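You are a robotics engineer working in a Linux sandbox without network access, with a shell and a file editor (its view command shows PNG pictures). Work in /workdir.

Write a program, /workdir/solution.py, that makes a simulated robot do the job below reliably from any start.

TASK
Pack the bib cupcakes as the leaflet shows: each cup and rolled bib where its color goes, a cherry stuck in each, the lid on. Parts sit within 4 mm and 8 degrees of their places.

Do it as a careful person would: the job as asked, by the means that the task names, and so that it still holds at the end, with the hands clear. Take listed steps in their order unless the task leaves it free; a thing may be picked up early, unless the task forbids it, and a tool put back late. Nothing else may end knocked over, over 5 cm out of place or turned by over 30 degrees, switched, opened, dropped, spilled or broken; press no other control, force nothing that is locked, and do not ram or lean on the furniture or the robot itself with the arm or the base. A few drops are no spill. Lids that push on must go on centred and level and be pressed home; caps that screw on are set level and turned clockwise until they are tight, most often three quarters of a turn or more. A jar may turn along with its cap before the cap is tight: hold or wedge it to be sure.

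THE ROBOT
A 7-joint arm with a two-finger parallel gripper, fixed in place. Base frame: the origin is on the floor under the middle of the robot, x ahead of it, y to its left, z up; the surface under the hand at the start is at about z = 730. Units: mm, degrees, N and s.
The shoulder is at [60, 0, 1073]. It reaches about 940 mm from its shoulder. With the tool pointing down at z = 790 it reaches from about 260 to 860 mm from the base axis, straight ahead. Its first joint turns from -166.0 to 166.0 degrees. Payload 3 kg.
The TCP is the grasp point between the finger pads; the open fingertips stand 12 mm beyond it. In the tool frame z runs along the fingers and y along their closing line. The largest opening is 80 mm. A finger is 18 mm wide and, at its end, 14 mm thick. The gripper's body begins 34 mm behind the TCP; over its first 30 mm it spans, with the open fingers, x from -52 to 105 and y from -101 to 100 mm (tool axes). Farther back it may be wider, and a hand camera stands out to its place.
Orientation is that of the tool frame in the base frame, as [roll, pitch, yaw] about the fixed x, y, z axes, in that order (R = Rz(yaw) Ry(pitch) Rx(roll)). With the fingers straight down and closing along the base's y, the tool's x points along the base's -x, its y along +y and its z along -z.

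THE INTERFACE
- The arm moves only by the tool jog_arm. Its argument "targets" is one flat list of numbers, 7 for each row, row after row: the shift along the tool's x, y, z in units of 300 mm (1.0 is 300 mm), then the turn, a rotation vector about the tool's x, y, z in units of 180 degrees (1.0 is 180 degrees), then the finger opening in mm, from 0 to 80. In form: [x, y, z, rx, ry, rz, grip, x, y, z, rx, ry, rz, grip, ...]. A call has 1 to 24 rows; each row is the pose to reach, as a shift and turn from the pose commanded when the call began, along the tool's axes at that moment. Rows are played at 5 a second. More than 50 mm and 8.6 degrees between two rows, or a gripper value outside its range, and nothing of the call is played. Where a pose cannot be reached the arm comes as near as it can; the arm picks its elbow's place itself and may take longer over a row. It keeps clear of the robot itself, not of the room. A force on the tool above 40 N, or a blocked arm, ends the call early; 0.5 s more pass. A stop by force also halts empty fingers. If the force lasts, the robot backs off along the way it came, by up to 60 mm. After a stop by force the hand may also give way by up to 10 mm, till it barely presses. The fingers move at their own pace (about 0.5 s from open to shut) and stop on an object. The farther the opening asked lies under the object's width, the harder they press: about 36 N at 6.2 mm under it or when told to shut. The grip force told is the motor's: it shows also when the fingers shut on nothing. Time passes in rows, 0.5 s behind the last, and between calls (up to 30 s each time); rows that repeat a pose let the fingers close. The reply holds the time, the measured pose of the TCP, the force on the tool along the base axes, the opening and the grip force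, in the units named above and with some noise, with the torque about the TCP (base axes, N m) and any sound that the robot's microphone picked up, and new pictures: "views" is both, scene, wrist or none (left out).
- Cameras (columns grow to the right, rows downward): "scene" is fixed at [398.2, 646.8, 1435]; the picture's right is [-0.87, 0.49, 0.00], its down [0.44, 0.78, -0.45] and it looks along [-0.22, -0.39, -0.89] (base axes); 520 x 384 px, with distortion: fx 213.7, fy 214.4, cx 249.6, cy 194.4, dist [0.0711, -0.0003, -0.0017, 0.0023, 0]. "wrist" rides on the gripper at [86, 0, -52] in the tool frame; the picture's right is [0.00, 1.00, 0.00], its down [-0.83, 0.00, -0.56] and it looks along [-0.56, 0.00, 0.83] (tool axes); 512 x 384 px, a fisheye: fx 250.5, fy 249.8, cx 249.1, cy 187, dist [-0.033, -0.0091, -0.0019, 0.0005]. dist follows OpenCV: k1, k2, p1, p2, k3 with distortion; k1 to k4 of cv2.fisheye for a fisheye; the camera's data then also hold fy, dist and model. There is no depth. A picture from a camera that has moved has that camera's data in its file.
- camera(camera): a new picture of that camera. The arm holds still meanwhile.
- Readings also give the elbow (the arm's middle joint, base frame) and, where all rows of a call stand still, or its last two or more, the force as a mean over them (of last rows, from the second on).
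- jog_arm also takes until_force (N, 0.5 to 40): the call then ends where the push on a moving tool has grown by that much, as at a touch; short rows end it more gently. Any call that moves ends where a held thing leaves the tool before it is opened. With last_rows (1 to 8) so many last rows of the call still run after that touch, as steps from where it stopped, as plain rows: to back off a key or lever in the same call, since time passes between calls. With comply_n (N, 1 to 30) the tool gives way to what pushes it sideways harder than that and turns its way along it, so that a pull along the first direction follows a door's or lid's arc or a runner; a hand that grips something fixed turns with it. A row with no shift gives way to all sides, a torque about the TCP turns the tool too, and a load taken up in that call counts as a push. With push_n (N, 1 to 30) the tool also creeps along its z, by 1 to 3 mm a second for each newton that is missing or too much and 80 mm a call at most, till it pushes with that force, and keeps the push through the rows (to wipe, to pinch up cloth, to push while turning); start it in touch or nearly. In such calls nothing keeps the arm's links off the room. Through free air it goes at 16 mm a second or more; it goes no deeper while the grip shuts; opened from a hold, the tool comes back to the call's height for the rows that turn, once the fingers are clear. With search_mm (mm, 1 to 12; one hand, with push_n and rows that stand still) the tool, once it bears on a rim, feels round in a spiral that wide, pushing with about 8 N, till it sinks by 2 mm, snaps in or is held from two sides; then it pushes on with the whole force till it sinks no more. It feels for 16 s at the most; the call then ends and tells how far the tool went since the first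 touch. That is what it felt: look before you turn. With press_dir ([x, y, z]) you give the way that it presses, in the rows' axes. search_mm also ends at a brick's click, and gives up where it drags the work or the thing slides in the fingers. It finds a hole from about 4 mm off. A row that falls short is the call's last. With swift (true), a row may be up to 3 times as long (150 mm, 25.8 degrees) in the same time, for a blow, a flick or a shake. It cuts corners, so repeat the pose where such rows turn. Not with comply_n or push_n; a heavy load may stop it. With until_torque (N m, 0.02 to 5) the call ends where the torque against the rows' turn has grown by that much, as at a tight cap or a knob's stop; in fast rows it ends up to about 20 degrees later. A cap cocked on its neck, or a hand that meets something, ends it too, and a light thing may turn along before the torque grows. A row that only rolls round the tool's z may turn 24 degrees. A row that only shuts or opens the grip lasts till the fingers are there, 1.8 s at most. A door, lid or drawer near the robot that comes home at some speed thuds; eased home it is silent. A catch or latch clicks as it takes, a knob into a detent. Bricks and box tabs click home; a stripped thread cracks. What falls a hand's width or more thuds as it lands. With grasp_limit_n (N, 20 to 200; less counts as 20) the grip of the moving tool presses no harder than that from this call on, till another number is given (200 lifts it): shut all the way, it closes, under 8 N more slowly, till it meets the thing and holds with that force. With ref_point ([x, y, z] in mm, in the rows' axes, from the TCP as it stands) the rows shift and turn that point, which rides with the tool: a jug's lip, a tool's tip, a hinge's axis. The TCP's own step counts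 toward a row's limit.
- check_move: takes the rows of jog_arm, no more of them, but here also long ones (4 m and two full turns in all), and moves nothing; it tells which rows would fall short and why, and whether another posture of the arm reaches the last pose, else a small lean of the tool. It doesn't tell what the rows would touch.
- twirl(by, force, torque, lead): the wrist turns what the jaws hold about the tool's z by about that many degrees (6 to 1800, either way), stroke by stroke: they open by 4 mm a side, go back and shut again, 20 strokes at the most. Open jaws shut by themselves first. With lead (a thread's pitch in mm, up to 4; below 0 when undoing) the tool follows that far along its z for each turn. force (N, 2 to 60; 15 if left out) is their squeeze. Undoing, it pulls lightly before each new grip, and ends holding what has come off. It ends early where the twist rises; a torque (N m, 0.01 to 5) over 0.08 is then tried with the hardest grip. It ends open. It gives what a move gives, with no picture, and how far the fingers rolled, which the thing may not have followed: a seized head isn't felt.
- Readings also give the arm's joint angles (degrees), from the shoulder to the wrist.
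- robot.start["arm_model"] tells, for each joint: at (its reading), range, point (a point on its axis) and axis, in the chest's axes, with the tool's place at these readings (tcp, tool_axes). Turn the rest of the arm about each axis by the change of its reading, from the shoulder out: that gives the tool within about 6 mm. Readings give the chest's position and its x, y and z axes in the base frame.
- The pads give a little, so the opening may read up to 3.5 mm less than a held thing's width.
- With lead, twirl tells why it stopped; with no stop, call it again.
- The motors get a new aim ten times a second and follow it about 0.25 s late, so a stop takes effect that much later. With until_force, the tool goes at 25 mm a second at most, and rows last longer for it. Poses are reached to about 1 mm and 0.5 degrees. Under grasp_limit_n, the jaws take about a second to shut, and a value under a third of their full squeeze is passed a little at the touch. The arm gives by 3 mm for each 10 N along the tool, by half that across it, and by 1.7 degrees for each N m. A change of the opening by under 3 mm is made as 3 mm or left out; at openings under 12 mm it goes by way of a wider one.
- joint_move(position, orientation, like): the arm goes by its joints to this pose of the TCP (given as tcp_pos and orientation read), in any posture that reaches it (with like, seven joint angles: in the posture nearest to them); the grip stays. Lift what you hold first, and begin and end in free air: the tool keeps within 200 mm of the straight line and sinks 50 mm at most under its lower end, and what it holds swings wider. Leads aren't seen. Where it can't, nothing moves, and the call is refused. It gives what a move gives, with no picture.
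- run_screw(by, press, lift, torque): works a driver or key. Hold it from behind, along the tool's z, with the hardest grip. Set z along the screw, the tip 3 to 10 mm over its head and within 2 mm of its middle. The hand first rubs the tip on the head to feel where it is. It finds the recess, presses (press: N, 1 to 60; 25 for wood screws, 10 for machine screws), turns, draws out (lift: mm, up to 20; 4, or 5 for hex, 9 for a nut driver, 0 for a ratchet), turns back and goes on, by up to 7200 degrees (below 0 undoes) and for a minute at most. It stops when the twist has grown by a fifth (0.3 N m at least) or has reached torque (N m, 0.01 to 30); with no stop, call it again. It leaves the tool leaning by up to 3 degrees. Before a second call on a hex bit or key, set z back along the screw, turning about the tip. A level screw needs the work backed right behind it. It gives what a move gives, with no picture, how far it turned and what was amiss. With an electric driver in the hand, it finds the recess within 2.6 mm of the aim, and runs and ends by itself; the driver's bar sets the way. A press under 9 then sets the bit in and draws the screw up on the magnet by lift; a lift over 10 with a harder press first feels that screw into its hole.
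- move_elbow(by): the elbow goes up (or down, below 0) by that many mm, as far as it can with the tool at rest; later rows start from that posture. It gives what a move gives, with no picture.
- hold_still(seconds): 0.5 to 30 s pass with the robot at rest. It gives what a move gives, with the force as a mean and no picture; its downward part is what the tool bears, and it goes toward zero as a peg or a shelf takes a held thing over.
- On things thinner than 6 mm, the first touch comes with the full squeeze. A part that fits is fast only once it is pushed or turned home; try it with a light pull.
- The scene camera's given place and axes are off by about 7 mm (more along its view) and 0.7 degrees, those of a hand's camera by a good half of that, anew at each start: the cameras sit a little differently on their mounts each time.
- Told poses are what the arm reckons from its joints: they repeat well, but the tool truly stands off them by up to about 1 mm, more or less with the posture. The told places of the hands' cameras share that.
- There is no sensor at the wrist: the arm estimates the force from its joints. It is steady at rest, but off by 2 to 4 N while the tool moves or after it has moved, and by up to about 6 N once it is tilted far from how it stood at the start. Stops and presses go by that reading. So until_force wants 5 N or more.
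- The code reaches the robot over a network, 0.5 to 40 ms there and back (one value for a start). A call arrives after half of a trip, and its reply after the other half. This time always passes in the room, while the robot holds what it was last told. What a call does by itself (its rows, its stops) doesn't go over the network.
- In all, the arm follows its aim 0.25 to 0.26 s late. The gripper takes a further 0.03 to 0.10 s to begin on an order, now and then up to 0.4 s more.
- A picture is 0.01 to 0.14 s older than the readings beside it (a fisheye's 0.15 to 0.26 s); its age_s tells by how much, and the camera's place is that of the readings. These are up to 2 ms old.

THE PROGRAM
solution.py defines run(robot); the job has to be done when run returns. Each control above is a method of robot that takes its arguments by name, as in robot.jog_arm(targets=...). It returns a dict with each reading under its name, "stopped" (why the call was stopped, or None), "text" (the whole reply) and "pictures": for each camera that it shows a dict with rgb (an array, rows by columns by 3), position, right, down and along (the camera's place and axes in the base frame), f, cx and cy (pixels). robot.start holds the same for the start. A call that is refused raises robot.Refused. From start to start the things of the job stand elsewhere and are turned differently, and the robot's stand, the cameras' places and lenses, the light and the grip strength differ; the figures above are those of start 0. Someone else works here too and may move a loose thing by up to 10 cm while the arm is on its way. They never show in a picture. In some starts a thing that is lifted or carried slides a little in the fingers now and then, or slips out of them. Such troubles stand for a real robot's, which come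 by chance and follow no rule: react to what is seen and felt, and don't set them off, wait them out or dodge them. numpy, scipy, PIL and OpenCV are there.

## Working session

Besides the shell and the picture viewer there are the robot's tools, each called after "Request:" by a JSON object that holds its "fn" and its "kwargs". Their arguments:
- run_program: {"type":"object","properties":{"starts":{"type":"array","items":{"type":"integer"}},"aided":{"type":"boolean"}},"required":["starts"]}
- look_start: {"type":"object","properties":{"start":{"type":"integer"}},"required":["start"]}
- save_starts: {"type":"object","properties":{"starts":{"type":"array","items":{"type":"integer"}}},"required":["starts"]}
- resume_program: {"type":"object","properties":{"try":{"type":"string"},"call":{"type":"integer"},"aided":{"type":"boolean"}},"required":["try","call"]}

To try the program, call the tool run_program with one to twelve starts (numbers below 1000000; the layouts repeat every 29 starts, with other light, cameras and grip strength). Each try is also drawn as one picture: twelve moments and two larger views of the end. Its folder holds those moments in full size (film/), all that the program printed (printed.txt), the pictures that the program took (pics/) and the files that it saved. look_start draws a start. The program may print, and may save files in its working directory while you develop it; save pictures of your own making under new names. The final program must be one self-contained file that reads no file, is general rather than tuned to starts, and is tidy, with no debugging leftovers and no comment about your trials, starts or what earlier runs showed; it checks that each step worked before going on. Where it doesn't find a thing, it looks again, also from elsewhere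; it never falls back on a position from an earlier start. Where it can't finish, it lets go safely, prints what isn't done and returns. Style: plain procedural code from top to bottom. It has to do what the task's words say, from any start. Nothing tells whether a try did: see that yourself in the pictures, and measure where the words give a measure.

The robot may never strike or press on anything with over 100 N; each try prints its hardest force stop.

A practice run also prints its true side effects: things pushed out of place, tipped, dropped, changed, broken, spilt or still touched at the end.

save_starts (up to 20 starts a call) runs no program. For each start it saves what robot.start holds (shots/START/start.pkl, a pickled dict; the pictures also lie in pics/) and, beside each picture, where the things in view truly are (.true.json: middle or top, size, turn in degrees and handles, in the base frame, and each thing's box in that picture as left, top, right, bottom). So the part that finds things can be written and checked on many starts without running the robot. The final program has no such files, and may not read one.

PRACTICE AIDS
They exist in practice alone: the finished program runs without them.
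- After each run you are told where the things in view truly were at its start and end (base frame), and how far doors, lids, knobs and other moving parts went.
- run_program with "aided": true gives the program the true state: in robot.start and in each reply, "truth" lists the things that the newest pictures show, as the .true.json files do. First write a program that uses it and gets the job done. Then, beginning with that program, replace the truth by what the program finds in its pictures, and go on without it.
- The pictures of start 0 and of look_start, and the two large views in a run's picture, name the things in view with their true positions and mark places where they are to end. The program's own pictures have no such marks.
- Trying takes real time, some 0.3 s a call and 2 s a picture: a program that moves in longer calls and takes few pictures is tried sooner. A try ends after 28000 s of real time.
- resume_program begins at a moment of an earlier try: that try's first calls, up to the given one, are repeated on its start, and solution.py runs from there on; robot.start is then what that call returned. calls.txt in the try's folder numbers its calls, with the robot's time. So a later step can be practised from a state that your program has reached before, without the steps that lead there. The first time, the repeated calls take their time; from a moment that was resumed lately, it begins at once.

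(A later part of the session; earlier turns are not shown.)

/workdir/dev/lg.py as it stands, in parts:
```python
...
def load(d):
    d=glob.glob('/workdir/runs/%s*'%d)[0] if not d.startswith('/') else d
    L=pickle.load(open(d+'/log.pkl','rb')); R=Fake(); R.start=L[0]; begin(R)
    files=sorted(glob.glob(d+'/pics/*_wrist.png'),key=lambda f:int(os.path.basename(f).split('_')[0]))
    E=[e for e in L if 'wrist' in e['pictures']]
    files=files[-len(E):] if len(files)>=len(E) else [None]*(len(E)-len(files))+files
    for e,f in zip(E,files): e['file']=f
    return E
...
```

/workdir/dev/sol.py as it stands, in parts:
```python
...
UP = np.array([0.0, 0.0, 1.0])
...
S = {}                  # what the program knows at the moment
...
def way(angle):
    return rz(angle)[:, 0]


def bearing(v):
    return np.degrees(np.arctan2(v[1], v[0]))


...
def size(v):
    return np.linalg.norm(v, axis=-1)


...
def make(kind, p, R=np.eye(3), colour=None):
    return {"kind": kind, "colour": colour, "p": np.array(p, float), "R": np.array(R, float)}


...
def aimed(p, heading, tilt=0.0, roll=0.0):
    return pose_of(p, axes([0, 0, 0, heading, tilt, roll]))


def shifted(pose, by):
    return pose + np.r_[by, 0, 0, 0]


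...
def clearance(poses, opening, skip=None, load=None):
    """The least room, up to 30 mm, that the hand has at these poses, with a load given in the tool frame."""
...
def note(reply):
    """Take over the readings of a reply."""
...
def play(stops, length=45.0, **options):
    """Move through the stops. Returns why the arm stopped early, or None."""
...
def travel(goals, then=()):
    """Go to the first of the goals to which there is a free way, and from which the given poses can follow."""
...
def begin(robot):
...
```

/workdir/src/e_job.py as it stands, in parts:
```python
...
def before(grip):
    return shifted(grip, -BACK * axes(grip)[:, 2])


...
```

Request:
{"fn": "run_program", "kwargs": {"starts": [64], "aided": true}}

```text
start 64: the program ran to its end; ended at 102 s after 57 calls; force stops 0; side effects: cake cup2 broken; picture: runs/015_start64/film.png
truly, at the start (base frame, mm): cupcake box middle [281.0, 506.0, 748.0], turned 133.0 degrees; card insert middle [30.0, 619.0, 759.0], turned -45.0 degrees; clear lid middle [166.0, 756.0, 783.0], turned -45.0 degrees; baking cup middle [519.0, 424.0, 754.0], turned 38.0 degrees; rolled bib middle [557.0, 345.0, 763.0], turned -45.0 degrees; felt cherry pick middle [582.0, 268.0, 741.0], turned 170.0 degrees; baking cup middle [470.0, 177.0, 754.0], turned -124.0 degrees; rolled bib middle [389.0, 314.0, 763.0], turned -156.0 degrees; felt cherry pick middle [596.0, 423.0, 757.0], turned -45.0 degrees; baking cup middle [502.0, 291.0, 754.0], turned -114.0 degrees; rolled bib middle [351.0, 254.0, 763.0], turned 49.0 degrees; felt cherry pick middle [637.0, 382.0, 757.0], turned -45.0 degrees; baking cup middle [624.0, 309.0, 754.0], turned -146.0 degrees; rolled bib middle [549.0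, 220.0, 763.0], turned 165.0 degrees; felt cherry pick middle [678.0, 341.0, 757.0], turned -45.0 degrees; bib tray middle [520.0, 308.0, 739.0], turned -45.0 degrees
truly, at the end (base frame, mm): cupcake box middle [281.0, 506.0, 748.0], turned 133.0 degrees; card insert middle [281.0, 506.0, 758.0], turned -46.0 degrees; clear lid middle [166.0, 756.0, 783.0], turned -45.0 degrees; baking cup middle [519.0, 424.0, 754.0], turned 38.0 degrees; rolled bib middle [557.0, 345.0, 763.0], turned -45.0 degrees; felt cherry pick middle [582.0, 268.0, 741.0], turned 170.0 degrees; rolled bib middle [389.0, 314.0, 763.0], turned -156.0 degrees; felt cherry pick middle [596.0, 423.0, 757.0], turned -45.0 degrees; baking cup middle [338.0, 503.0, 753.0], turned -87.0 degrees; felt cherry pick middle [637.0, 382.0, 757.0], turned -45.0 degrees; baking cup middle [624.0, 309.0, 754.0], turned -146.0 degrees; felt cherry pick middle [678.0, 341.0, 757.0], turned -45.0 degrees; lid tray middle [100.0, 689.0, 736.0], turned -45.0 degrees; bib cupcake leaflet middle [513.0, 732.0, 863.0], turned -45.0 degrees; bib tray middle [520.0, 308.0, 739.0], turned -45.0 degrees
Not done: the brown cup is not in its place
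```

```bash
cd /workdir; cat runs/015_start64/trace.txt | cut -c1-220
```

```text
c12 p6 calibrate: fit insert 0.97 err [-0.4  0.4 -0.5] yaw 0.5 lean 0.1/0
c12 p6 calibrate: fit insert 0.95 err [-0.4  0.5  0.1] yaw 0.5 lean 0.1/0
c12 p6 : lens [-1.85, 3.09, 0.23, -0.03, 0.46, 0.14] [('insert', 0.88), ('box', 0.89), ('tray', 1.43), ('lid', 0.74), ('leaflet', 1.45)]
c14 p7 find_front: fit box 0.78 err [ 0.7  1.  -0. ] yaw 0.4 lean 0.0/0
c16 p8 find_front: fit box 0.83 err [-0.8  1.2 -0. ] yaw 0.4 lean 0.0/0
c19 p9 find_front: fit box 0.70 err [ 0.5  0.9 -0. ] yaw 0.1 lean 0.0/0
c21 p10 pack_insert/inspect: fit box 0.99 err [ 0.2  0.9 -0. ] yaw 0.5 lean 0.0/0
c23 p11 take/check_near: fit insert 0.93 err [-0.4  0.8 -0.5] yaw 0.6 lean 0.2/0
c29 p11 pack_insert: took insert pose [ 30. 620. 855. 136.  -0.  -0.] w 1.9 j [ 62.  34.  32. 111. -26.  42. -26.]
c31 p12 bring/measure_load: fit insert 0.94 err [-0.5  1.6  0.4] yaw -0.2 lean 0.3/0
c31 p12 pack_insert/bring: load [-0.6  0.1 34.3] [0.0, -0.01, -1.0] w 1.9
c31 p12 pack_insert/bring: fit box 1.00 err [ 0.   1.1 -0. ] yaw 0.8 lean 0.0/0
c33 p12 pack_insert/bring: STOP stopped in row 24: the force on the tool changed by as much as was ask [281.1 507.1 768.4] F [-1.1  0.6  0.6] w 1.9
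c33 p12 pack_insert: seated pose [281.1 507.1 768.4 133.9  -0.2  -0.3] dz 0.1 F [-1.1  0.6  0.6] j [ 42.  35.  22. 123. -30.  26. -46.]
c38 p13 confirm/inspect: fit box 1.00 err [-0.  1. -0.] yaw 0.7 lean 0.0/0
c38 p13 pack_insert/confirm: fit insert 0.89 err [ 0.1  1.3 -0.3] yaw -0.2 lean 0.4/0
c40 p14 pack_round: tray [('green bib', 0.84), ('blue bib', 0.71), ('pink bib', 0.79), ('yellow bib', 0.76), ('brown cup', 0.68), ('brown cup', 0.69), ('white cup', 0.68), ('white cup', 0.59)]
c42 p15 take/check_near: fit brown cup 0.78 err [-0.2  0.5 -0. ] lean 0.0/0
c48 p15 pack_round: took brown cup pose [501. 292. 858.  60.   0.   0.] w 48.0 j [ 15.  18.  18. 132. -10.  32. -20.]
c50 p16 bring/measure_load: fit brown cup 0.69 err [-0.2  3.2 -3.5] lean 8.4/0
c50 p16 pack_round/bring: load [-5.5  0.1 42.3] [0.14, 0.0, -0.99] w 48.0
c50 p16 pack_round/bring: fit box 0.97 err [-0.3  1.1 -0. ] yaw 0.6 lean 0.0/0
c50 p16 pack_round/bring: fit insert 0.92 err [-0.4  1.6 -0.3] yaw -0.1 lean 0.4/0
c52 p16 pack_round: seated pose [338.7 507.  776.   88.6  -8.3  -0. ] dz -0.6 F [-0.9  0.4  1.3] j [ 41.  38.  21. 112. -26.  42.  -9.]
c57 p17 confirm/inspect: fit box 0.88 err [ 0.1  1.3 -0. ] yaw 0.6 lean 0.0/0
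c57 p17 pack_round/confirm: fit brown cup 0.58 err [-3.5  1.5 -0. ] lean 0.0/0
c57 p17 pack_round/confirm: TROUBLE the brown cup is not in its place
```

```bash
cd /workdir/dev && python - <<'EOF'
import pickle
L=pickle.load(open('/workdir/runs/015_start64/log.pkl','rb'))
for e in L[24:56]:
    if 'gripper_width' in e: print(e['n'],e['kw'],e['tcp_pos'],e['gripper_width'],e['grasp_force'],e['time_s'],e['text'][:3])
L=pickle.load(open('/workdir/runs/006_start14/log.pkl','rb'))
for t,r,p,_ in L: print(t,r['tcp_pos'],r['gripper_width'],r['grasp_force'])
EOF
grep -n "grasp_limit" -r ../runs/006_start14/*.txt ../runs/006_start14/*.py 2>/dev/null | head -5 | cut -c1-300; ls ../runs/006_start14; python lg.py 015 3 1 1 15 16 17
```

```text
24 {} [29.8, 620.2, 831.5] 34.1 0.0 41.4 []
25 {'until_force': 7} [29.0, 619.5, 781.5] 34.1 0.1 44.1 []
26 {'until_force': 6} [30.0, 619.7, 769.5] 34.1 0.2 46.0 []
27 {'grasp_limit_n': 200} [30.0, 619.7, 769.7] 1.9 37.5 47.3 []
28 {} [29.9, 619.9, 785.1] 1.9 37.8 48.8 []
29 {} [29.5, 619.5, 854.9] 1.9 37.8 50.1 []
30 {} [281.8, 506.2, 811.7] 1.9 37.8 54.0 []
32 {} [281.5, 507.0, 810.6] 1.9 38.3 55.0 []
33 {'until_force': 6} [281.1, 507.1, 768.4] 1.9 38.1 60.4 []
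34 {} [281.1, 507.1, 768.4] 20.1 0.1 61.7 []
35 {} [281.3, 507.1, 784.5] 20.1 0.1 63.2 []
36 {} [281.0, 507.0, 819.0] 20.1 0.2 64.1 []
37 {} [281.4, 507.3, 885.3] 79.7 0.0 65.6 []
39 {} [468.3, 277.9, 959.4] 79.7 0.0 69.7 []
41 {} [500.6, 291.5, 835.3] 73.5 0.0 75.0 []
43 {} [502.5, 291.4, 835.1] 73.5 0.2 77.7 []
44 {'until_force': 7} [501.1, 291.4, 785.7] 73.5 0.0 80.4 []
45 {'until_force': 6} [502.1, 291.4, 774.3] 73.5 0.1 82.5 []
46 {'grasp_limit_n': 20} [502.0, 291.4, 774.3] 50.8 16.7 84.4 []
47 {} [502.5, 291.3, 790.0] 48.0 16.9 85.9 []
48 {} [501.0, 291.5, 858.1] 48.0 16.9 87.2 []
49 {} [338.9, 506.3, 817.0] 48.0 16.6 90.5 []
51 {} [337.6, 506.5, 820.8] 48.0 17.3 91.8 []
52 {'until_force': 6} [338.7, 507.0, 776.0] 48.0 17.0 96.9 []
53 {} [338.7, 507.0, 776.0] 58.0 0.0 98.2 []
54 {} [338.5, 507.2, 791.2] 58.0 0.0 99.7 []
55 {} [338.7, 506.9, 826.2] 58.0 0.0 100.6 []
ins held [120.7, 554.9, 864.7] 2.0 24.8
ins over [364.2, 362.2, 806.8] 2.0 24.4
ins in [364.2, 361.8, 879.9] 19.9 0.0
cup hover [465.6, 165.4, 835.2] 76.0 0.1
cup held [464.8, 164.9, 865.7] 51.9 18.3
cup over [389.8, 310.5, 810.1] 51.9 17.9
cup in [389.3, 310.9, 870.1] 58.1 0.1
cup hover [590.6, 173.7, 835.6] 76.0 0.1
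cup held [590.1, 173.6, 865.4] 52.3 18.4
cup over [312.4, 335.8, 809.8] 52.3 18.3
cup in [312.4, 336.3, 870.1] 58.1 0.0
bib hover [644.7, 101.9, 844.8] 70.2 0.0
bib held [645.0, 102.0, 885.4] 45.6 18.3
bib over [388.7, 311.0, 825.2] 45.6 18.4
bib in [388.9, 311.2, 870.4] 53.8 0.0
bib hover [524.8, 106.7, 845.1] 69.8 0.0
bib held [524.8, 107.2, 885.6] 0.0 8.3
bib over [312.4, 335.7, 825.0] 0.0 8.6
bib in [312.4, 336.3, 870.2] 8.2 0.0
side [264.6, 263.0, 830.5] 8.2 0.0
../runs/006_start14/solution.py:42:    go(I+Z*100,[40.3+90,0]); go(I+Z*15,hold=1); go(g=0,hold=4,grasp_limit_n=40); say('tab'); go(I+Z*110,hold=1); look('ins held',['card insert'])
../runs/006_start14/solution.py:49:        go(g=0,hold=6,grasp_limit_n=20); say('cup'); go(C+Z*130,hold=2); say('cup up');look('cup held',['baking cup'])
../runs/006_start14/solution.py:55:        go(g=0,hold=6,grasp_limit_n=20); say('bib'); go(C+Z*150,hold=2); say('bib up');look('bib held',['rolled bib'])
calls.txt
film
film.png
log.pkl
pics
printed.txt
solution.py
```

View /workdir/dev/a.png

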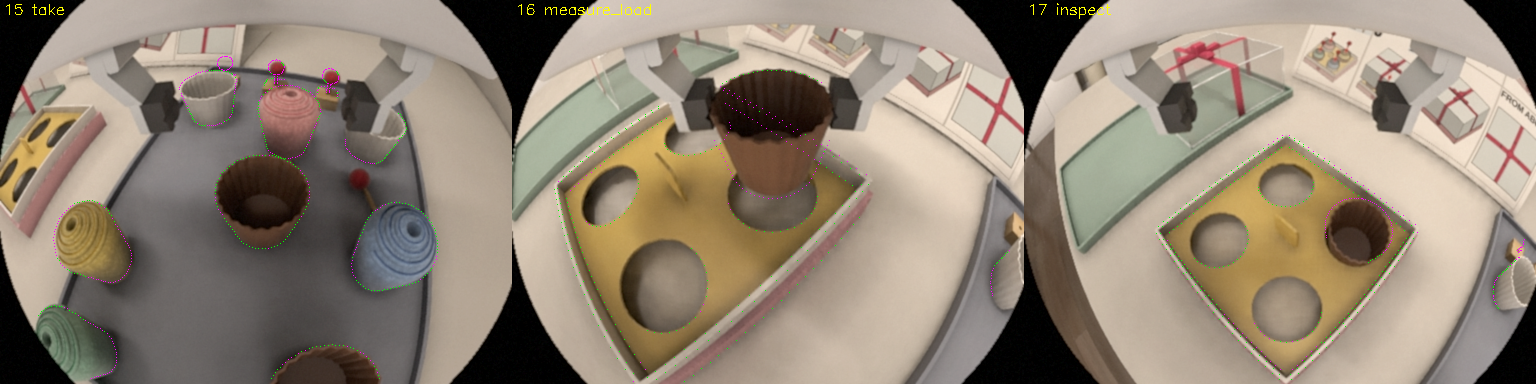

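```bash
cd /workdir && head -c 600 runs/015_start64/calls.txt; sed -n 44,50p runs/015_start64/calls.txt | cut -c1-200; cat > solution.py <<'EOF'
def run(robot):
    def g(w,n=3,**k):
        r=robot.jog_arm(targets=[0,0,0,0,0,0,w]*n,**k); return r['gripper_width'],r['grasp_force']
    g(62,grasp_limit_n=20)
    for w in (56,55,54.5,54,53.5,53,52.5,52,51.5,51,50):
        print(w,g(w),g(w,6),g(62))
EOF
```

```text
1 2.3 s jog_arm
2 2.3 s camera
3 4.7 s jog_arm
4 4.7 s camera
5 7.0 s jog_arm
6 7.0 s camera
7 13.2 s jog_arm
8 13.2 s camera
9 17.3 s jog_arm
10 17.3 s camera
11 20.8 s jog_arm
12 20.8 s camera
13 24.3 s jog_arm
14 24.3 s camera
15 27.9 s jog_arm
16 27.9 s camera
17 33.4 s jog_arm
18 34.5 s jog_arm
19 34.5 s camera
20 37.2 s jog_arm
21 37.2 s camera
22 40.3 s jog_arm
23 40.3 s camera
24 41.4 s jog_arm
25 44.1 s jog_arm
26 46.0 s jog_arm
27 47.3 s jog_arm
28 48.8 s jog_arm
29 50.1 s jog_arm
30 54.0 s jog_arm
31 54.0 s camera
32 55.0 s jog_arm
33 60.4 s jog_arm
34 61.7 s jog_arm
35 63.2 s jog_a44 80.4 s jog_arm
45 82.5 s jog_arm
46 84.4 s jog_arm
47 85.9 s jog_arm
48 87.2 s jog_arm
49 90.5 s jog_arm
50 90.5 s camera
```

Request:
{"fn": "resume_program", "kwargs": {"try": "runs/015_start64", "call": 45, "aided": true}}

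```text
start 64: the program ran to its end; ended at 135 s after 34 calls; force stops 0; side effects: cake cup2 broken; picture: runs/016_start64/film.png
truly, at the start (base frame, mm): cupcake box middle [281.0, 506.0, 748.0], turned 133.0 degrees; card insert middle [30.0, 619.0, 759.0], turned -45.0 degrees; clear lid middle [166.0, 756.0, 783.0], turned -45.0 degrees; baking cup middle [519.0, 424.0, 754.0], turned 38.0 degrees; rolled bib middle [557.0, 345.0, 763.0], turned -45.0 degrees; felt cherry pick middle [582.0, 268.0, 741.0], turned 170.0 degrees; baking cup middle [470.0, 177.0, 754.0], turned -124.0 degrees; rolled bib middle [389.0, 314.0, 763.0], turned -156.0 degrees; felt cherry pick middle [596.0, 423.0, 757.0], turned -45.0 degrees; baking cup middle [502.0, 291.0, 754.0], turned -114.0 degrees; rolled bib middle [351.0, 254.0, 763.0], turned 49.0 degrees; felt cherry pick middle [637.0, 382.0, 757.0], turned -45.0 degrees; baking cup middle [624.0, 309.0, 754.0], turned -146.0 degrees; rolled bib middle [549.0, 220.0, 763.0], turned 165.0 degrees; felt cherry pick middle [678.0, 341.0, 757.0], turned -45.0 degrees; bib tray middle [520.0, 308.0, 739.0], turned -45.0 degrees
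truly, at the end (base frame, mm): cupcake box middle [281.0, 506.0, 748.0], turned 133.0 degrees; card insert middle [281.0, 506.0, 758.0], turned -46.0 degrees; clear lid middle [166.0, 756.0, 783.0], turned -45.0 degrees; baking cup middle [519.0, 424.0, 754.0], turned 38.0 degrees; rolled bib middle [557.0, 345.0, 763.0], turned -45.0 degrees; felt cherry pick middle [581.0, 268.0, 741.0], turned 170.0 degrees; baking cup middle [470.0, 177.0, 754.0], turned -124.0 degrees; rolled bib middle [389.0, 314.0, 763.0], turned -156.0 degrees; felt cherry pick middle [596.0, 423.0, 757.0], turned -45.0 degrees; baking cup middle [502.0, 291.0, 754.0], turned -114.0 degrees; rolled bib middle [351.0, 254.0, 763.0], turned 49.0 degrees; felt cherry pick middle [637.0, 382.0, 757.0], turned -45.0 degrees; baking cup middle [624.0, 309.0, 754.0], turned -146.0 degrees; rolled bib middle [549.0, 220.0, 763.0], turned 165.0 degrees; felt cherry pick middle [678.0, 341.0, 757.0], turned -45.0 degrees; bib tray middle [520.0, 308.0, 739.0], turned -45.0 degrees
56 (56.1, 0.1) (56.1, 0.0) (62.0, 0.0)
55 (55.5, 1.0) (55.5, 0.8) (62.3, 0.0)
54.5 (53.9, 6.5) (53.9, 6.7) (62.0, 0.2)
54 (53.6, 0.2) (53.9, 0.1) (62.0, 0.0)
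53.5 (53.3, 0.2) (53.3, 0.1) (62.3, 0.0)
53 (52.7, 0.2) (52.7, 0.1) (61.7, 0.0)
52.5 (53.0, 0.1) (53.0, 0.0) (62.0, 0.0)
52 (51.8, 0.0) (51.8, 0.0) (62.0, 0.1)
51.5 (51.8, 0.2) (51.8, 0.0) (62.0, 0.1)
51 (51.1, 0.9) (51.1, 0.9) (62.0, 0.0)
50 (50.5, 3.0) (50.5, 2.3) (62.3, 0.1)
```

```bash
cd /workdir && cat > solution.py <<'EOF'
def run(robot):
    def g(w,n=3,**k):
        r=robot.jog_arm(targets=[0,0,0,0,0,0,w]*n,**k); return r['gripper_width'],r['grasp_force'],r['wrist_force']
    def snap(): robot.camera(camera='wrist')
    g(62,grasp_limit_n=20); snap()
    print(g(54.5),g(54.5,6)); snap()
    print(g(62)); snap()
    print(g(54.5),g(54.5,6)); snap()
    print(g(62,20),g(62,20)); snap()
    print(g(54.5),g(54.5,6)); snap()
    print(g(62))
EOF
```

```text
(no output)
```

Request:
{"fn": "resume_program", "kwargs": {"try": "runs/015_start64", "call": 45}}

```text
start 64: the program ran to its end; ended at 105 s after 17 calls; force stops 0; side effects: cake cup2 broken; picture: runs/017_start64/film.png
truly, at the start (base frame, mm): cupcake box middle [281.0, 506.0, 748.0], turned 133.0 degrees; card insert middle [30.0, 619.0, 759.0], turned -45.0 degrees; clear lid middle [166.0, 756.0, 783.0], turned -45.0 degrees; baking cup middle [519.0, 424.0, 754.0], turned 38.0 degrees; rolled bib middle [557.0, 345.0, 763.0], turned -45.0 degrees; felt cherry pick middle [582.0, 268.0, 741.0], turned 170.0 degrees; baking cup middle [470.0, 177.0, 754.0], turned -124.0 degrees; rolled bib middle [389.0, 314.0, 763.0], turned -156.0 degrees; felt cherry pick middle [596.0, 423.0, 757.0], turned -45.0 degrees; baking cup middle [502.0, 291.0, 754.0], turned -114.0 degrees; rolled bib middle [351.0, 254.0, 763.0], turned 49.0 degrees; felt cherry pick middle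 [637.0, 382.0, 757.0], turned -45.0 degrees; baking cup middle [624.0, 309.0, 754.0], turned -146.0 degrees; rolled bib middle [549.0, 220.0, 763.0], turned 165.0 degrees; felt cherry pick middle [678.0, 341.0, 757.0], turned -45.0 degrees; bib tray middle [520.0, 308.0, 739.0], turned -45.0 degrees
truly, at the end (base frame, mm): cupcake box middle [281.0, 506.0, 748.0], turned 133.0 degrees; card insert middle [281.0, 506.0, 758.0], turned -46.0 degrees; clear lid middle [166.0, 756.0, 783.0], turned -45.0 degrees; baking cup middle [519.0, 424.0, 754.0], turned 38.0 degrees; rolled bib middle [557.0, 345.0, 763.0], turned -45.0 degrees; felt cherry pick middle [582.0, 268.0, 741.0], turned 170.0 degrees; baking cup middle [470.0, 177.0, 754.0], turned -124.0 degrees; rolled bib middle [389.0, 314.0, 763.0], turned -156.0 degrees; felt cherry pick middle [596.0, 423.0, 757.0], turned -45.0 degrees; baking cup middle [502.0, 291.0, 754.0], turned -114.0 degrees; rolled bib middle [351.0, 254.0, 763.0], turned 49.0 degrees; felt cherry pick middle [637.0, 382.0, 757.0], turned -45.0 degrees; baking cup middle [624.0, 309.0, 754.0], turned -146.0 degrees; rolled bib middle [549.0, 220.0, 763.0], turned 165.0 degrees; felt cherry pick middle [678.0, 341.0, 757.0], turned -45.0 degrees; bib tray middle [520.0, 308.0, 739.0], turned -45.0 degrees
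(54.9, 2.7, [-0.8, 0.1, 0.2]) (54.9, 3.2, [-0.8, 0.0, 0.1])
(62.0, 0.1, [-0.8, 0.0, 0.1])
(53.9, 0.1, [-0.8, 0.0, 0.1]) (53.9, 0.0, [-0.8, 0.0, 0.1])
(62.0, 0.1, [-0.7, 0.0, 0.1]) (62.0, 0.1, [-0.7, 0.0, 0.1])
(54.2, 0.1, [-0.8, 0.0, 0.1]) (54.2, 0.1, [-0.7, 0.0, 0.1])
(62.3, 0.2, [-0.8, 0.0, 0.2])
```

```bash
cd /workdir && python - <<'EOF'
import cv2,glob,numpy as np
F=sorted(glob.glob('runs/017_start64/pics/*wrist.png'))[-6:]; print(F)
ims=[cv2.resize((255*(cv2.imread(f)[::-1,::-1][50:220,150:380]/255.)**.6).astype(np.uint8),None,fx=2.2,fy=2.2,interpolation=cv2.INTER_CUBIC) for f in F]
cv2.imwrite('dev/a.png',np.vstack([np.hstack(ims[:3]),np.hstack(ims[3:])]))
EOF
```

```text
['runs/017_start64/pics/061_wrist.png', 'runs/017_start64/pics/065_wrist.png', 'runs/017_start64/pics/067_wrist.png', 'runs/017_start64/pics/070_wrist.png', 'runs/017_start64/pics/074_wrist.png', 'runs/017_start64/pics/078_wrist.png']
```

View /workdir/dev/a.png

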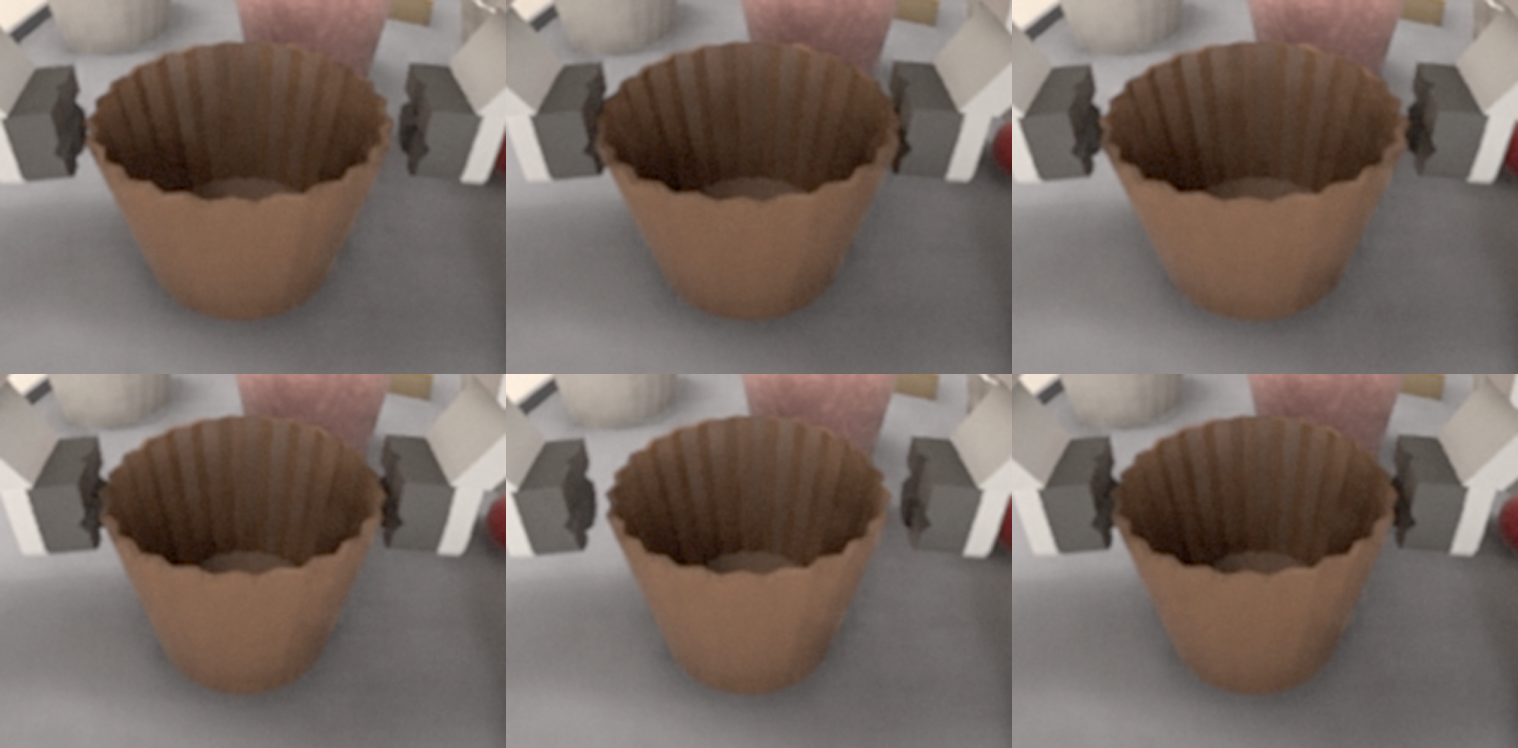

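```bash
cd /workdir && cat > dev/x1.py <<'EOF'


def run(robot):
    begin(robot)
    T=[t for t in robot.start['truth']]
    cups=[t for t in T if t['name']=='baking cup']
    travel([aimed(np.r_[np.mean([t['centre'] for t in cups],0)[:2]*.9,980],25)]); T=robot.camera(camera='wrist')['truth']
    S['things']=[make('cup' if 'cup' in t['name'] else 'bib',np.r_[t['centre'][:2],735]) for t in T if t['name'] in('baking cup','rolled bib')]
    def g(w,n=3,**k):
        S['opening']=w; r=note(robot.jog_arm(targets=[0,0,0,0,0,0,w]*n,**k)); return r['gripper_width'],r['grasp_force']
    for i,c in enumerate([t for t in S['things'] if t['kind']=='cup']):
        h=[37,32,36,37][i]; op=[72,72,16,72][i]
        P=[aimed(c['p']+UP*h+(way(a+90)*26.5 if i==2 else 0),a,-10*(size(c['p'][:2])<520)) for a in bearing(c['p'])+np.arange(-30,91,15)]
        q=max(P,key=lambda q:clearance([q],op,skip=c)); S['opening']=op
        travel([shifted(q,UP*70)],[q]); print(i,c['p'],play([q],until_force=7),end=' ')
        if i<3: print(g(0,6,grasp_limit_n=20),g(0,10),g(0,10))
        else: print(g(58),g(55),g(55,20),g(55,10))
        if i==2: play([shifted(q,UP*10)],5); robot.camera(camera='wrist'); play([q],5)
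        g(op); play([shifted(q,UP*70)])
EOF
cat src/*.py dev/x1.py > solution.py
```

```text
(no output)
```

Request:
{"fn": "run_program", "kwargs": {"starts": [64,14], "aided": true}}

```text
start 64: the program ran to its end; ended at 72 s after 34 calls; force stops 0; side effects: none; picture: runs/018_start64/film.png
truly, at the start (base frame, mm): cupcake box middle [281.0, 506.0, 748.0], turned 133.0 degrees; card insert middle [30.0, 619.0, 759.0], turned -45.0 degrees; clear lid middle [166.0, 756.0, 783.0], turned -45.0 degrees; baking cup middle [519.0, 424.0, 754.0], turned 38.0 degrees; rolled bib middle [557.0, 345.0, 763.0], turned -45.0 degrees; felt cherry pick middle [582.0, 268.0, 741.0], turned 170.0 degrees; baking cup middle [470.0, 177.0, 754.0], turned -124.0 degrees; rolled bib middle [389.0, 314.0, 763.0], turned -156.0 degrees; felt cherry pick middle [596.0, 423.0, 757.0], turned -45.0 degrees; baking cup middle [502.0, 291.0, 754.0], turned -114.0 degrees; rolled bib middle [351.0, 254.0, 763.0], turned 49.0 degrees; felt cherry pick middle [637.0, 382.0, 757.0], turned -45.0 degrees; baking cup middle [624.0, 309.0, 754.0], turned -146.0 degrees; rolled bib middle [549.0, 220.0, 763.0], turned 165.0 degrees; felt cherry pick middle [678.0, 341.0, 757.0], turned -45.0 degrees; bib tray middle [520.0, 308.0, 739.0], turned -45.0 degrees
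truly, at the end (base frame, mm): cupcake box middle [281.0, 506.0, 748.0], turned 133.0 degrees; card insert middle [30.0, 619.0, 759.0], turned -45.0 degrees; clear lid middle [166.0, 756.0, 783.0], turned -45.0 degrees; baking cup middle [520.0, 424.0, 754.0], turned 38.0 degrees; rolled bib middle [557.0, 345.0, 763.0], turned -45.0 degrees; felt cherry pick middle [582.0, 267.0, 741.0], turned 170.0 degrees; baking cup middle [470.0, 176.0, 754.0], turned -124.0 degrees; rolled bib middle [389.0, 314.0, 763.0], turned -156.0 degrees; felt cherry pick middle [596.0, 423.0, 757.0], turned -45.0 degrees; baking cup middle [503.0, 297.0, 754.0], turned -117.0 degrees; rolled bib middle [351.0, 254.0, 763.0], turned 49.0 degrees; felt cherry pick middle [637.0, 382.0, 757.0], turned -45.0 degrees; baking cup middle [624.0, 308.0, 754.0], turned -145.0 degrees; rolled bib middle [549.0, 220.0, 763.0], turned 165.0 degrees; felt cherry pick middle [678.0, 341.0, 757.0], turned -45.0 degrees; bib tray middle [520.0, 307.0, 739.0], turned -45.0 degrees
0 [519. 424. 735.] None (51.1, 17.4) (51.1, 17.4) (51.1, 16.8)
1 [470. 177. 735.] None (51.5, 18.2) (51.1, 16.8) (51.1, 17.0)
2 [502. 291. 735.] None (4.3, 19.3) (4.3, 19.1) (4.7, 19.0)
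3 [624. 309. 735.] None (58.0, 0.1) (55.2, 0.5) (55.2, 0.6) (55.2, 0.9)

start 14: the program ran to its end; ended at 73 s after 34 calls; force stops 0; side effects: none; picture: runs/018_start14/film.png
truly, at the start (base frame, mm): cupcake box middle [364.0, 362.0, 748.0], turned -19.0 degrees; card insert middle [121.0, 555.0, 759.0], turned -50.0 degrees; clear lid middle [268.0, 679.0, 783.0], turned -50.0 degrees; baking cup middle [465.0, 165.0, 754.0], turned -44.0 degrees; rolled bib middle [628.0, 231.0, 763.0], turned -137.0 degrees; felt cherry pick middle [653.0, 360.0, 757.0], turned -45.0 degrees; baking cup middle [584.0, 49.0, 754.0], turned -44.0 degrees; rolled bib middle [531.0, 232.0, 763.0], turned 26.0 degrees; felt cherry pick middle [725.0, 247.0, 741.0], turned -77.0 degrees; baking cup middle [590.0, 174.0, 754.0], turned -44.0 degrees; rolled bib middle [525.0, 107.0, 763.0], turned 96.0 degrees; felt cherry pick middle [721.0, 164.0, 741.0], turned 101.0 degrees; baking cup middle [579.0, 300.0, 754.0], turned -58.0 degrees; rolled bib middle [645.0, 102.0, 763.0], turned 175.0 degrees; felt cherry pick middle [667.0, 295.0, 741.0], turned -171.0 degrees; bib cupcake leaflet middle [603.0, 646.0, 863.0], turned -46.0 degrees
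truly, at the end (base frame, mm): cupcake box middle [364.0, 362.0, 748.0], turned -19.0 degrees; card insert middle [121.0, 555.0, 759.0], turned -50.0 degrees; clear lid middle [268.0, 679.0, 783.0], turned -50.0 degrees; baking cup middle [466.0, 165.0, 754.0], turned -44.0 degrees; rolled bib middle [629.0, 231.0, 763.0], turned -137.0 degrees; felt cherry pick middle [654.0, 360.0, 757.0], turned -44.0 degrees; baking cup middle [585.0, 49.0, 754.0], turned -44.0 degrees; rolled bib middle [533.0, 232.0, 763.0], turned 26.0 degrees; felt cherry pick middle [727.0, 247.0, 741.0], turned -77.0 degrees; baking cup middle [583.0, 174.0, 754.0], turned -44.0 degrees; rolled bib middle [526.0, 107.0, 763.0], turned 96.0 degrees; felt cherry pick middle [722.0, 164.0, 741.0], turned 102.0 degrees; baking cup middle [579.0, 301.0, 754.0], turned -58.0 degrees; rolled bib middle [646.0, 102.0, 763.0], turned 175.0 degrees; felt cherry pick middle [668.0, 295.0, 741.0], turned -171.0 degrees; bib tray middle [621.0, 203.0, 739.0], turned -44.0 degrees
0 [465. 165. 735.] None (52.6, 18.8) (52.6, 19.0) (52.6, 18.7)
1 [584.  49. 735.] None (53.0, 19.6) (53.0, 19.2) (53.0, 19.5)
2 [590. 174. 735.] None (3.5, 25.3) (3.5, 25.3) (3.5, 24.8)
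3 [579. 300. 735.] None (58.5, 0.1) (53.4, 20.4) (53.4, 20.7) (53.4, 21.0)
```

```bash
cd /workdir && python - <<'EOF'
s=open('dev/x1.py').read()
s=s.replace("h=[37,32,36,37][i]; op=[72,72,16,72][i]","h=[39.3,41,36,39.3][i]; op=72")
s=s.replace("+(way(a+90)*26.5 if i==2 else 0)","")
s=s.replace("S['opening']=op\n","S['opening']=op\n        if i==2: q=aimed(c['p']+UP*h,60)\n")
s=s.replace("if i<3: print","print(S['pose'],end=' ')\n        if i<4: print")
s=s.replace("        if i==2: play([shifted(q,UP*10)],5); robot.camera(camera='wrist'); play([q],5)\n","")
s=s.replace("def run(robot):","def run(robot):\n    np.set_printoptions(suppress=True,precision=1)")
open('dev/x1.py','w').write(s)
EOF
cat src/*.py dev/x1.py > solution.py
```

```text
(no output)
```

Request:
{"fn": "run_program", "kwargs": {"starts": [64], "aided": true}}

```text
start 64: the program ran to its end; ended at 69 s after 30 calls; force stops 0; side effects: cake cup1 broken; cake cup2 broken; picture: runs/019_start64/film.png
truly, at the start (base frame, mm): cupcake box middle [281.0, 506.0, 748.0], turned 133.0 degrees; card insert middle [30.0, 619.0, 759.0], turned -45.0 degrees; clear lid middle [166.0, 756.0, 783.0], turned -45.0 degrees; baking cup middle [519.0, 424.0, 754.0], turned 38.0 degrees; rolled bib middle [557.0, 345.0, 763.0], turned -45.0 degrees; felt cherry pick middle [582.0, 268.0, 741.0], turned 170.0 degrees; baking cup middle [470.0, 177.0, 754.0], turned -124.0 degrees; rolled bib middle [389.0, 314.0, 763.0], turned -156.0 degrees; felt cherry pick middle [596.0, 423.0, 757.0], turned -45.0 degrees; baking cup middle [502.0, 291.0, 754.0], turned -114.0 degrees; rolled bib middle [351.0, 254.0, 763.0], turned 49.0 degrees; felt cherry pick middle [637.0, 382.0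, 757.0], turned -45.0 degrees; baking cup middle [624.0, 309.0, 754.0], turned -146.0 degrees; rolled bib middle [549.0, 220.0, 763.0], turned 165.0 degrees; felt cherry pick middle [678.0, 341.0, 757.0], turned -45.0 degrees; bib tray middle [520.0, 308.0, 739.0], turned -45.0 degrees
truly, at the end (base frame, mm): cupcake box middle [281.0, 506.0, 748.0], turned 133.0 degrees; card insert middle [30.0, 619.0, 759.0], turned -45.0 degrees; clear lid middle [166.0, 756.0, 783.0], turned -45.0 degrees; baking cup middle [519.0, 424.0, 754.0], turned 38.0 degrees; rolled bib middle [557.0, 345.0, 763.0], turned -45.0 degrees; felt cherry pick middle [582.0, 267.0, 741.0], turned 171.0 degrees; baking cup middle [470.0, 177.0, 754.0], turned -124.0 degrees; rolled bib middle [389.0, 314.0, 763.0], turned -156.0 degrees; felt cherry pick middle [596.0, 423.0, 757.0], turned -45.0 degrees; baking cup middle [503.0, 291.0, 754.0], turned -114.0 degrees; rolled bib middle [351.0, 254.0, 763.0], turned 49.0 degrees; felt cherry pick middle [637.0, 382.0, 757.0], turned -45.0 degrees; baking cup middle [624.0, 308.0, 754.0], turned -146.0 degrees; rolled bib middle [549.0, 220.0, 763.0], turned 165.0 degrees; felt cherry pick middle [678.0, 341.0, 757.0], turned -45.0 degrees; bib tray middle [520.0, 308.0, 739.0], turned -45.0 degrees
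0 [519. 424. 735.] None [519.  424.1 774.4  84.5   0.    0.2] (50.5, 17.5) (50.5, 17.5) (50.5, 16.9)
1 [470. 177. 735.] None [470.3 177.6 775.3  -9.3 -10.1  -0.1] (50.5, 16.3) (49.6, 17.0) (49.6, 17.3)
2 [502. 291. 735.] None [502.1 291.2 770.6  59.8   0.2   0.1] (49.3, 15.7) (48.0, 16.7) (48.0, 17.1)
3 [624. 309. 735.] None [624.1 309.1 773.6  -3.8  -0.   -0. ] (51.5, 17.8) (51.5, 17.8) (51.5, 16.9)
```

```bash
cd /workdir && cat > dev/x2.py <<'EOF'


def run(robot):
    np.set_printoptions(suppress=True,precision=1)
    begin(robot)
    T=[t for t in robot.start['truth']]
    cups=[t for t in T if t['name']=='baking cup']
    travel([aimed(np.r_[np.mean([t['centre'] for t in cups],0)[:2]*.9,980],25)]); T=robot.camera(camera='wrist')['truth']
    S['things']=[make('cup' if 'cup' in t['name'] else 'bib',np.r_[t['centre'][:2],735]) for t in T if t['name'] in('baking cup','rolled bib')]
    S['things']+=[make('cherry',np.r_[t['centre'][:2],769.5]) for t in T if 'cherry' in t['name'] and t['tilt']<20]
    def g(w,n=3,**k):
        S['opening']=w; r=note(robot.jog_arm(targets=[0,0,0,0,0,0,w]*n,**k)); return r['gripper_width'],r['grasp_force']
    for i,c in enumerate(list(S['things'])):
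        k=c['kind']; h={'cup':34,'bib':47.5,'cherry':2}[k]; op={'cup':18,'bib':68,'cherry':34}[k]
        P=[aimed(c['p']+UP*h+(way(a+90)*25.3*s),a,-10*(size(c['p'][:2])<520),-9.5*s) for a in bearing(c['p'])+np.arange(-30,91,15) for s in((1,-1) if k=='cup' else (0,))]
        q=max(P,key=lambda q:clearance([q],op,skip=c)); S['opening']=op
        travel([before(q)],[q]); print(k,c['p'],q[3:],play([q],until_force=7),end=' ')
        print(g(0,4,grasp_limit_n=200),g(0,6),S['force'],end=' ')
        if k=='cup':
            play([shifted(q,UP*30)],5); t=[t for t in robot.camera(camera='wrist')['truth'] if t['name']=='baking cup']
            t=min(t,key=lambda t:size(t['centre']-c['p'])); print(t['centre'],t['tilt'],end=''); play([q],5)
        print(); g(op); play([before(q)])
EOF
cat src/*.py dev/x2.py > solution.py
```

```text
(no output)
```

Request:
{"fn": "run_program", "kwargs": {"starts": [64,67], "aided": true}}

```text
start 64: the program ran to its end; ended at 146 s after 80 calls; force stops 0; side effects: none; picture: runs/020_start64/film.png
truly, at the start (base frame, mm): cupcake box middle [281.0, 506.0, 748.0], turned 133.0 degrees; card insert middle [30.0, 619.0, 759.0], turned -45.0 degrees; clear lid middle [166.0, 756.0, 783.0], turned -45.0 degrees; baking cup middle [519.0, 424.0, 754.0], turned 38.0 degrees; rolled bib middle [557.0, 345.0, 763.0], turned -45.0 degrees; felt cherry pick middle [582.0, 268.0, 741.0], turned 170.0 degrees; baking cup middle [470.0, 177.0, 754.0], turned -124.0 degrees; rolled bib middle [389.0, 314.0, 763.0], turned -156.0 degrees; felt cherry pick middle [596.0, 423.0, 757.0], turned -45.0 degrees; baking cup middle [502.0, 291.0, 754.0], turned -114.0 degrees; rolled bib middle [351.0, 254.0, 763.0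], turned 49.0 degrees; felt cherry pick middle [637.0, 382.0, 757.0], turned -45.0 degrees; baking cup middle [624.0, 309.0, 754.0], turned -146.0 degrees; rolled bib middle [549.0, 220.0, 763.0], turned 165.0 degrees; felt cherry pick middle [678.0, 341.0, 757.0], turned -45.0 degrees; bib tray middle [520.0, 308.0, 739.0], turned -45.0 degrees
truly, at the end (base frame, mm): cupcake box middle [281.0, 506.0, 748.0], turned 133.0 degrees; card insert middle [30.0, 619.0, 759.0], turned -45.0 degrees; clear lid middle [166.0, 756.0, 783.0], turned -45.0 degrees; baking cup middle [486.0, 385.0, 754.0], turned 36.0 degrees; rolled bib middle [557.0, 344.0, 763.0], turned -45.0 degrees; felt cherry pick middle [582.0, 267.0, 741.0], turned 170.0 degrees; baking cup middle [469.0, 177.0, 754.0], turned -124.0 degrees; rolled bib middle [389.0, 314.0, 763.0], turned -156.0 degrees; felt cherry pick middle [596.0, 423.0, 757.0], turned -45.0 degrees; baking cup middle [502.0, 290.0, 754.0], turned -119.0 degrees; rolled bib middle [351.0, 253.0, 763.0], turned 49.0 degrees; felt cherry pick middle [635.0, 384.0, 757.0], turned -45.0 degrees; baking cup middle [625.0, 308.0, 754.0], turned -146.0 degrees; rolled bib middle [548.0, 220.0, 763.0], turned 165.0 degrees; felt cherry pick middle [678.0, 341.0, 757.0], turned -47.0 degrees; bib tray middle [520.0, 308.0, 739.0], turned -45.0 degrees
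cup [519. 424. 735.] [69.2  0.  -9.5] None (0.0, 29.5) (0.0, 29.7) [-1.  -0.7 -0.9] [486.0, 385.0, 754.0] 0
bib [557. 345. 735.] [ 1.8 -0.   0. ] None (46.2, 38.3) (46.2, 37.9) [-0.7  1.3  0. ] 
cup [470. 177. 735.] [ -9.4 -10.    9.5] None (3.7, 38.2) (3.7, 37.6) [-1.3  0.4  0.4] [470.0, 177.0, 783.0] 1
bib [389. 314. 735.] [ 38.9 -10.    0. ] None (46.5, 38.3) (46.5, 38.3) [-2.2  0.4  0.6] 
cup [502. 291. 735.] [45.1  0.  -9.5] None (2.8, 37.8) (2.8, 37.9) [-1.6  1.9  0.1] [501.0, 290.0, 784.0] 1
bib [351. 254. 735.] [ 95.9 -10.   -0. ] None (46.2, 38.0) (46.2, 38.3) [-1.3 -0.6  0.1] 
cup [624. 309. 735.] [-3.7  0.   9.5] None (3.4, 37.5) (3.1, 38.1) [-1.5  1.3  1.8] [625.0, 308.0, 783.0] 0
bib [549. 220. 735.] [81.8 -0.   0. ] None (46.2, 38.1) (46.2, 38.3) [-0.1  0.9  0.2] 
cherry [596.  423.  769.5] [95.4 -0.   0. ] None (15.8, 38.1) (15.8, 37.5) [0.  1.9 1.6] 
cherry [637.  382.  769.5] [76. -0.  0.] None (16.1, 38.0) (16.1, 38.2) [0.8 1.9 1.7] 
cherry [678.  341.  769.5] [11.7 -0.   0. ] None (15.8, 37.8) (15.8, 38.2) [-1.6 -0.7 -0.8]

start 67: the program ran to its end; ended at 147 s after 79 calls; force stops 0; side effects: none; picture: runs/020_start67/film.png
truly, at the start (base frame, mm): cupcake box middle [402.0, 569.0, 748.0], turned 67.0 degrees; card insert middle [130.0, 644.0, 757.0], turned 128.0 degrees; clear lid middle [286.0, 803.0, 783.0], turned -44.0 degrees; baking cup middle [675.0, 271.0, 754.0], turned -4.0 degrees; rolled bib middle [663.0, 380.0, 763.0], turned -45.0 degrees; felt cherry pick middle [661.0, 500.0, 757.0], turned -45.0 degrees; baking cup middle [589.0, 189.0, 754.0], turned -45.0 degrees; rolled bib middle [538.0, 373.0, 763.0], turned 25.0 degrees; felt cherry pick middle [457.0, 331.0, 741.0], turned 133.0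 degrees; baking cup middle [597.0, 314.0, 754.0], turned -45.0 degrees; rolled bib middle [530.0, 247.0, 763.0], turned 95.0 degrees; felt cherry pick middle [743.0, 418.0, 757.0], turned -45.0 degrees; baking cup middle [605.0, 439.0, 754.0], turned -45.0 degrees; rolled bib middle [745.0, 320.0, 763.0], turned 118.0 degrees; bib tray middle [626.0, 343.0, 739.0], turned -45.0 degrees
truly, at the end (base frame, mm): cupcake box middle [402.0, 569.0, 748.0], turned 67.0 degrees; card insert middle [130.0, 644.0, 757.0], turned 128.0 degrees; clear lid middle [286.0, 803.0, 783.0], turned -44.0 degrees; baking cup middle [675.0, 272.0, 754.0], turned -1.0 degrees; rolled bib middle [663.0, 381.0, 763.0], turned -45.0 degrees; felt cherry pick middle [661.0, 499.0, 757.0], turned -46.0 degrees; rolled bib middle [504.0, 337.0, 763.0], turned 24.0 degrees; felt cherry pick middle [457.0, 331.0, 741.0], turned 133.0 degrees; baking cup middle [596.0, 315.0, 754.0], turned -45.0 degrees; rolled bib middle [530.0, 247.0, 763.0], turned 96.0 degrees; felt cherry pick middle [743.0, 417.0, 757.0], turned -44.0 degrees; baking cup middle [605.0, 439.0, 754.0], turned -44.0 degrees; rolled bib middle [745.0, 321.0, 763.0], turned 118.0 degrees; felt cherry pick middle [784.0, 376.0, 757.0], turned -45.0 degrees; bib tray middle [626.0, 343.0, 739.0], turned -45.0 degrees; bib cupcake leaflet middle [638.0, 748.0, 863.0], turned -44.0 degrees
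cup [675. 271. 735.] [6.9 0.  9.5] None (3.0, 43.2) (3.0, 44.0) [-0.5 -0.1  2.2] [673.0, 271.0, 784.0] 1
bib [663. 380. 735.] [89.8 -0.   0. ] None (45.9, 44.0) (45.9, 44.0) [-0.9  0.3  0.2] 
cup [589. 189. 735.] [-12.2   0.    9.5] None (3.7, 43.7) (3.7, 44.0) [-0.7  2.1  0.8] [589.0, 190.0, 783.0] 1
bib [538. 373. 735.] [94.7 -0.   0. ] None (44.4, 43.7) (44.4, 44.3) [-1.1  0.1  0.8] 
cup [597. 314. 735.] [27.7 -0.   9.5] None (3.0, 44.3) (3.0, 44.0) [-0.8  0.5  1.9] [596.0, 314.0, 785.0] 0
bib [530. 247. 735.] [100.  -0.   0.] None (45.1, 44.4) (45.1, 44.4) [-0.9  0.3  1.4] 
cup [605. 439. 735.] [21.   0.  -9.5] None (3.3, 44.1) (3.3, 44.1) [ 0.  -0.1  0.9] [605.0, 440.0, 784.0] 0
bib [745. 320. 735.] [ 8.2 -0.   0. ] None (44.8, 43.8) (44.8, 44.4) [-0.9  0.4  1.5] 
cherry [661.  500.  769.5] [52.1 -0.   0. ] None (15.9, 44.1) (15.9, 44.6) [-1.   0.5  0.4] 
cherry [743.  418.  769.5] [74.4 -0.   0. ] None (15.9, 44.3) (15.9, 43.6) [-2.1  0.2  1.8] 
cherry [784.  376.  769.5] [25.6 -0.   0. ] None (0.0, 34.4) (0.0, 34.1) [-0.3  0.9  0.5]
```

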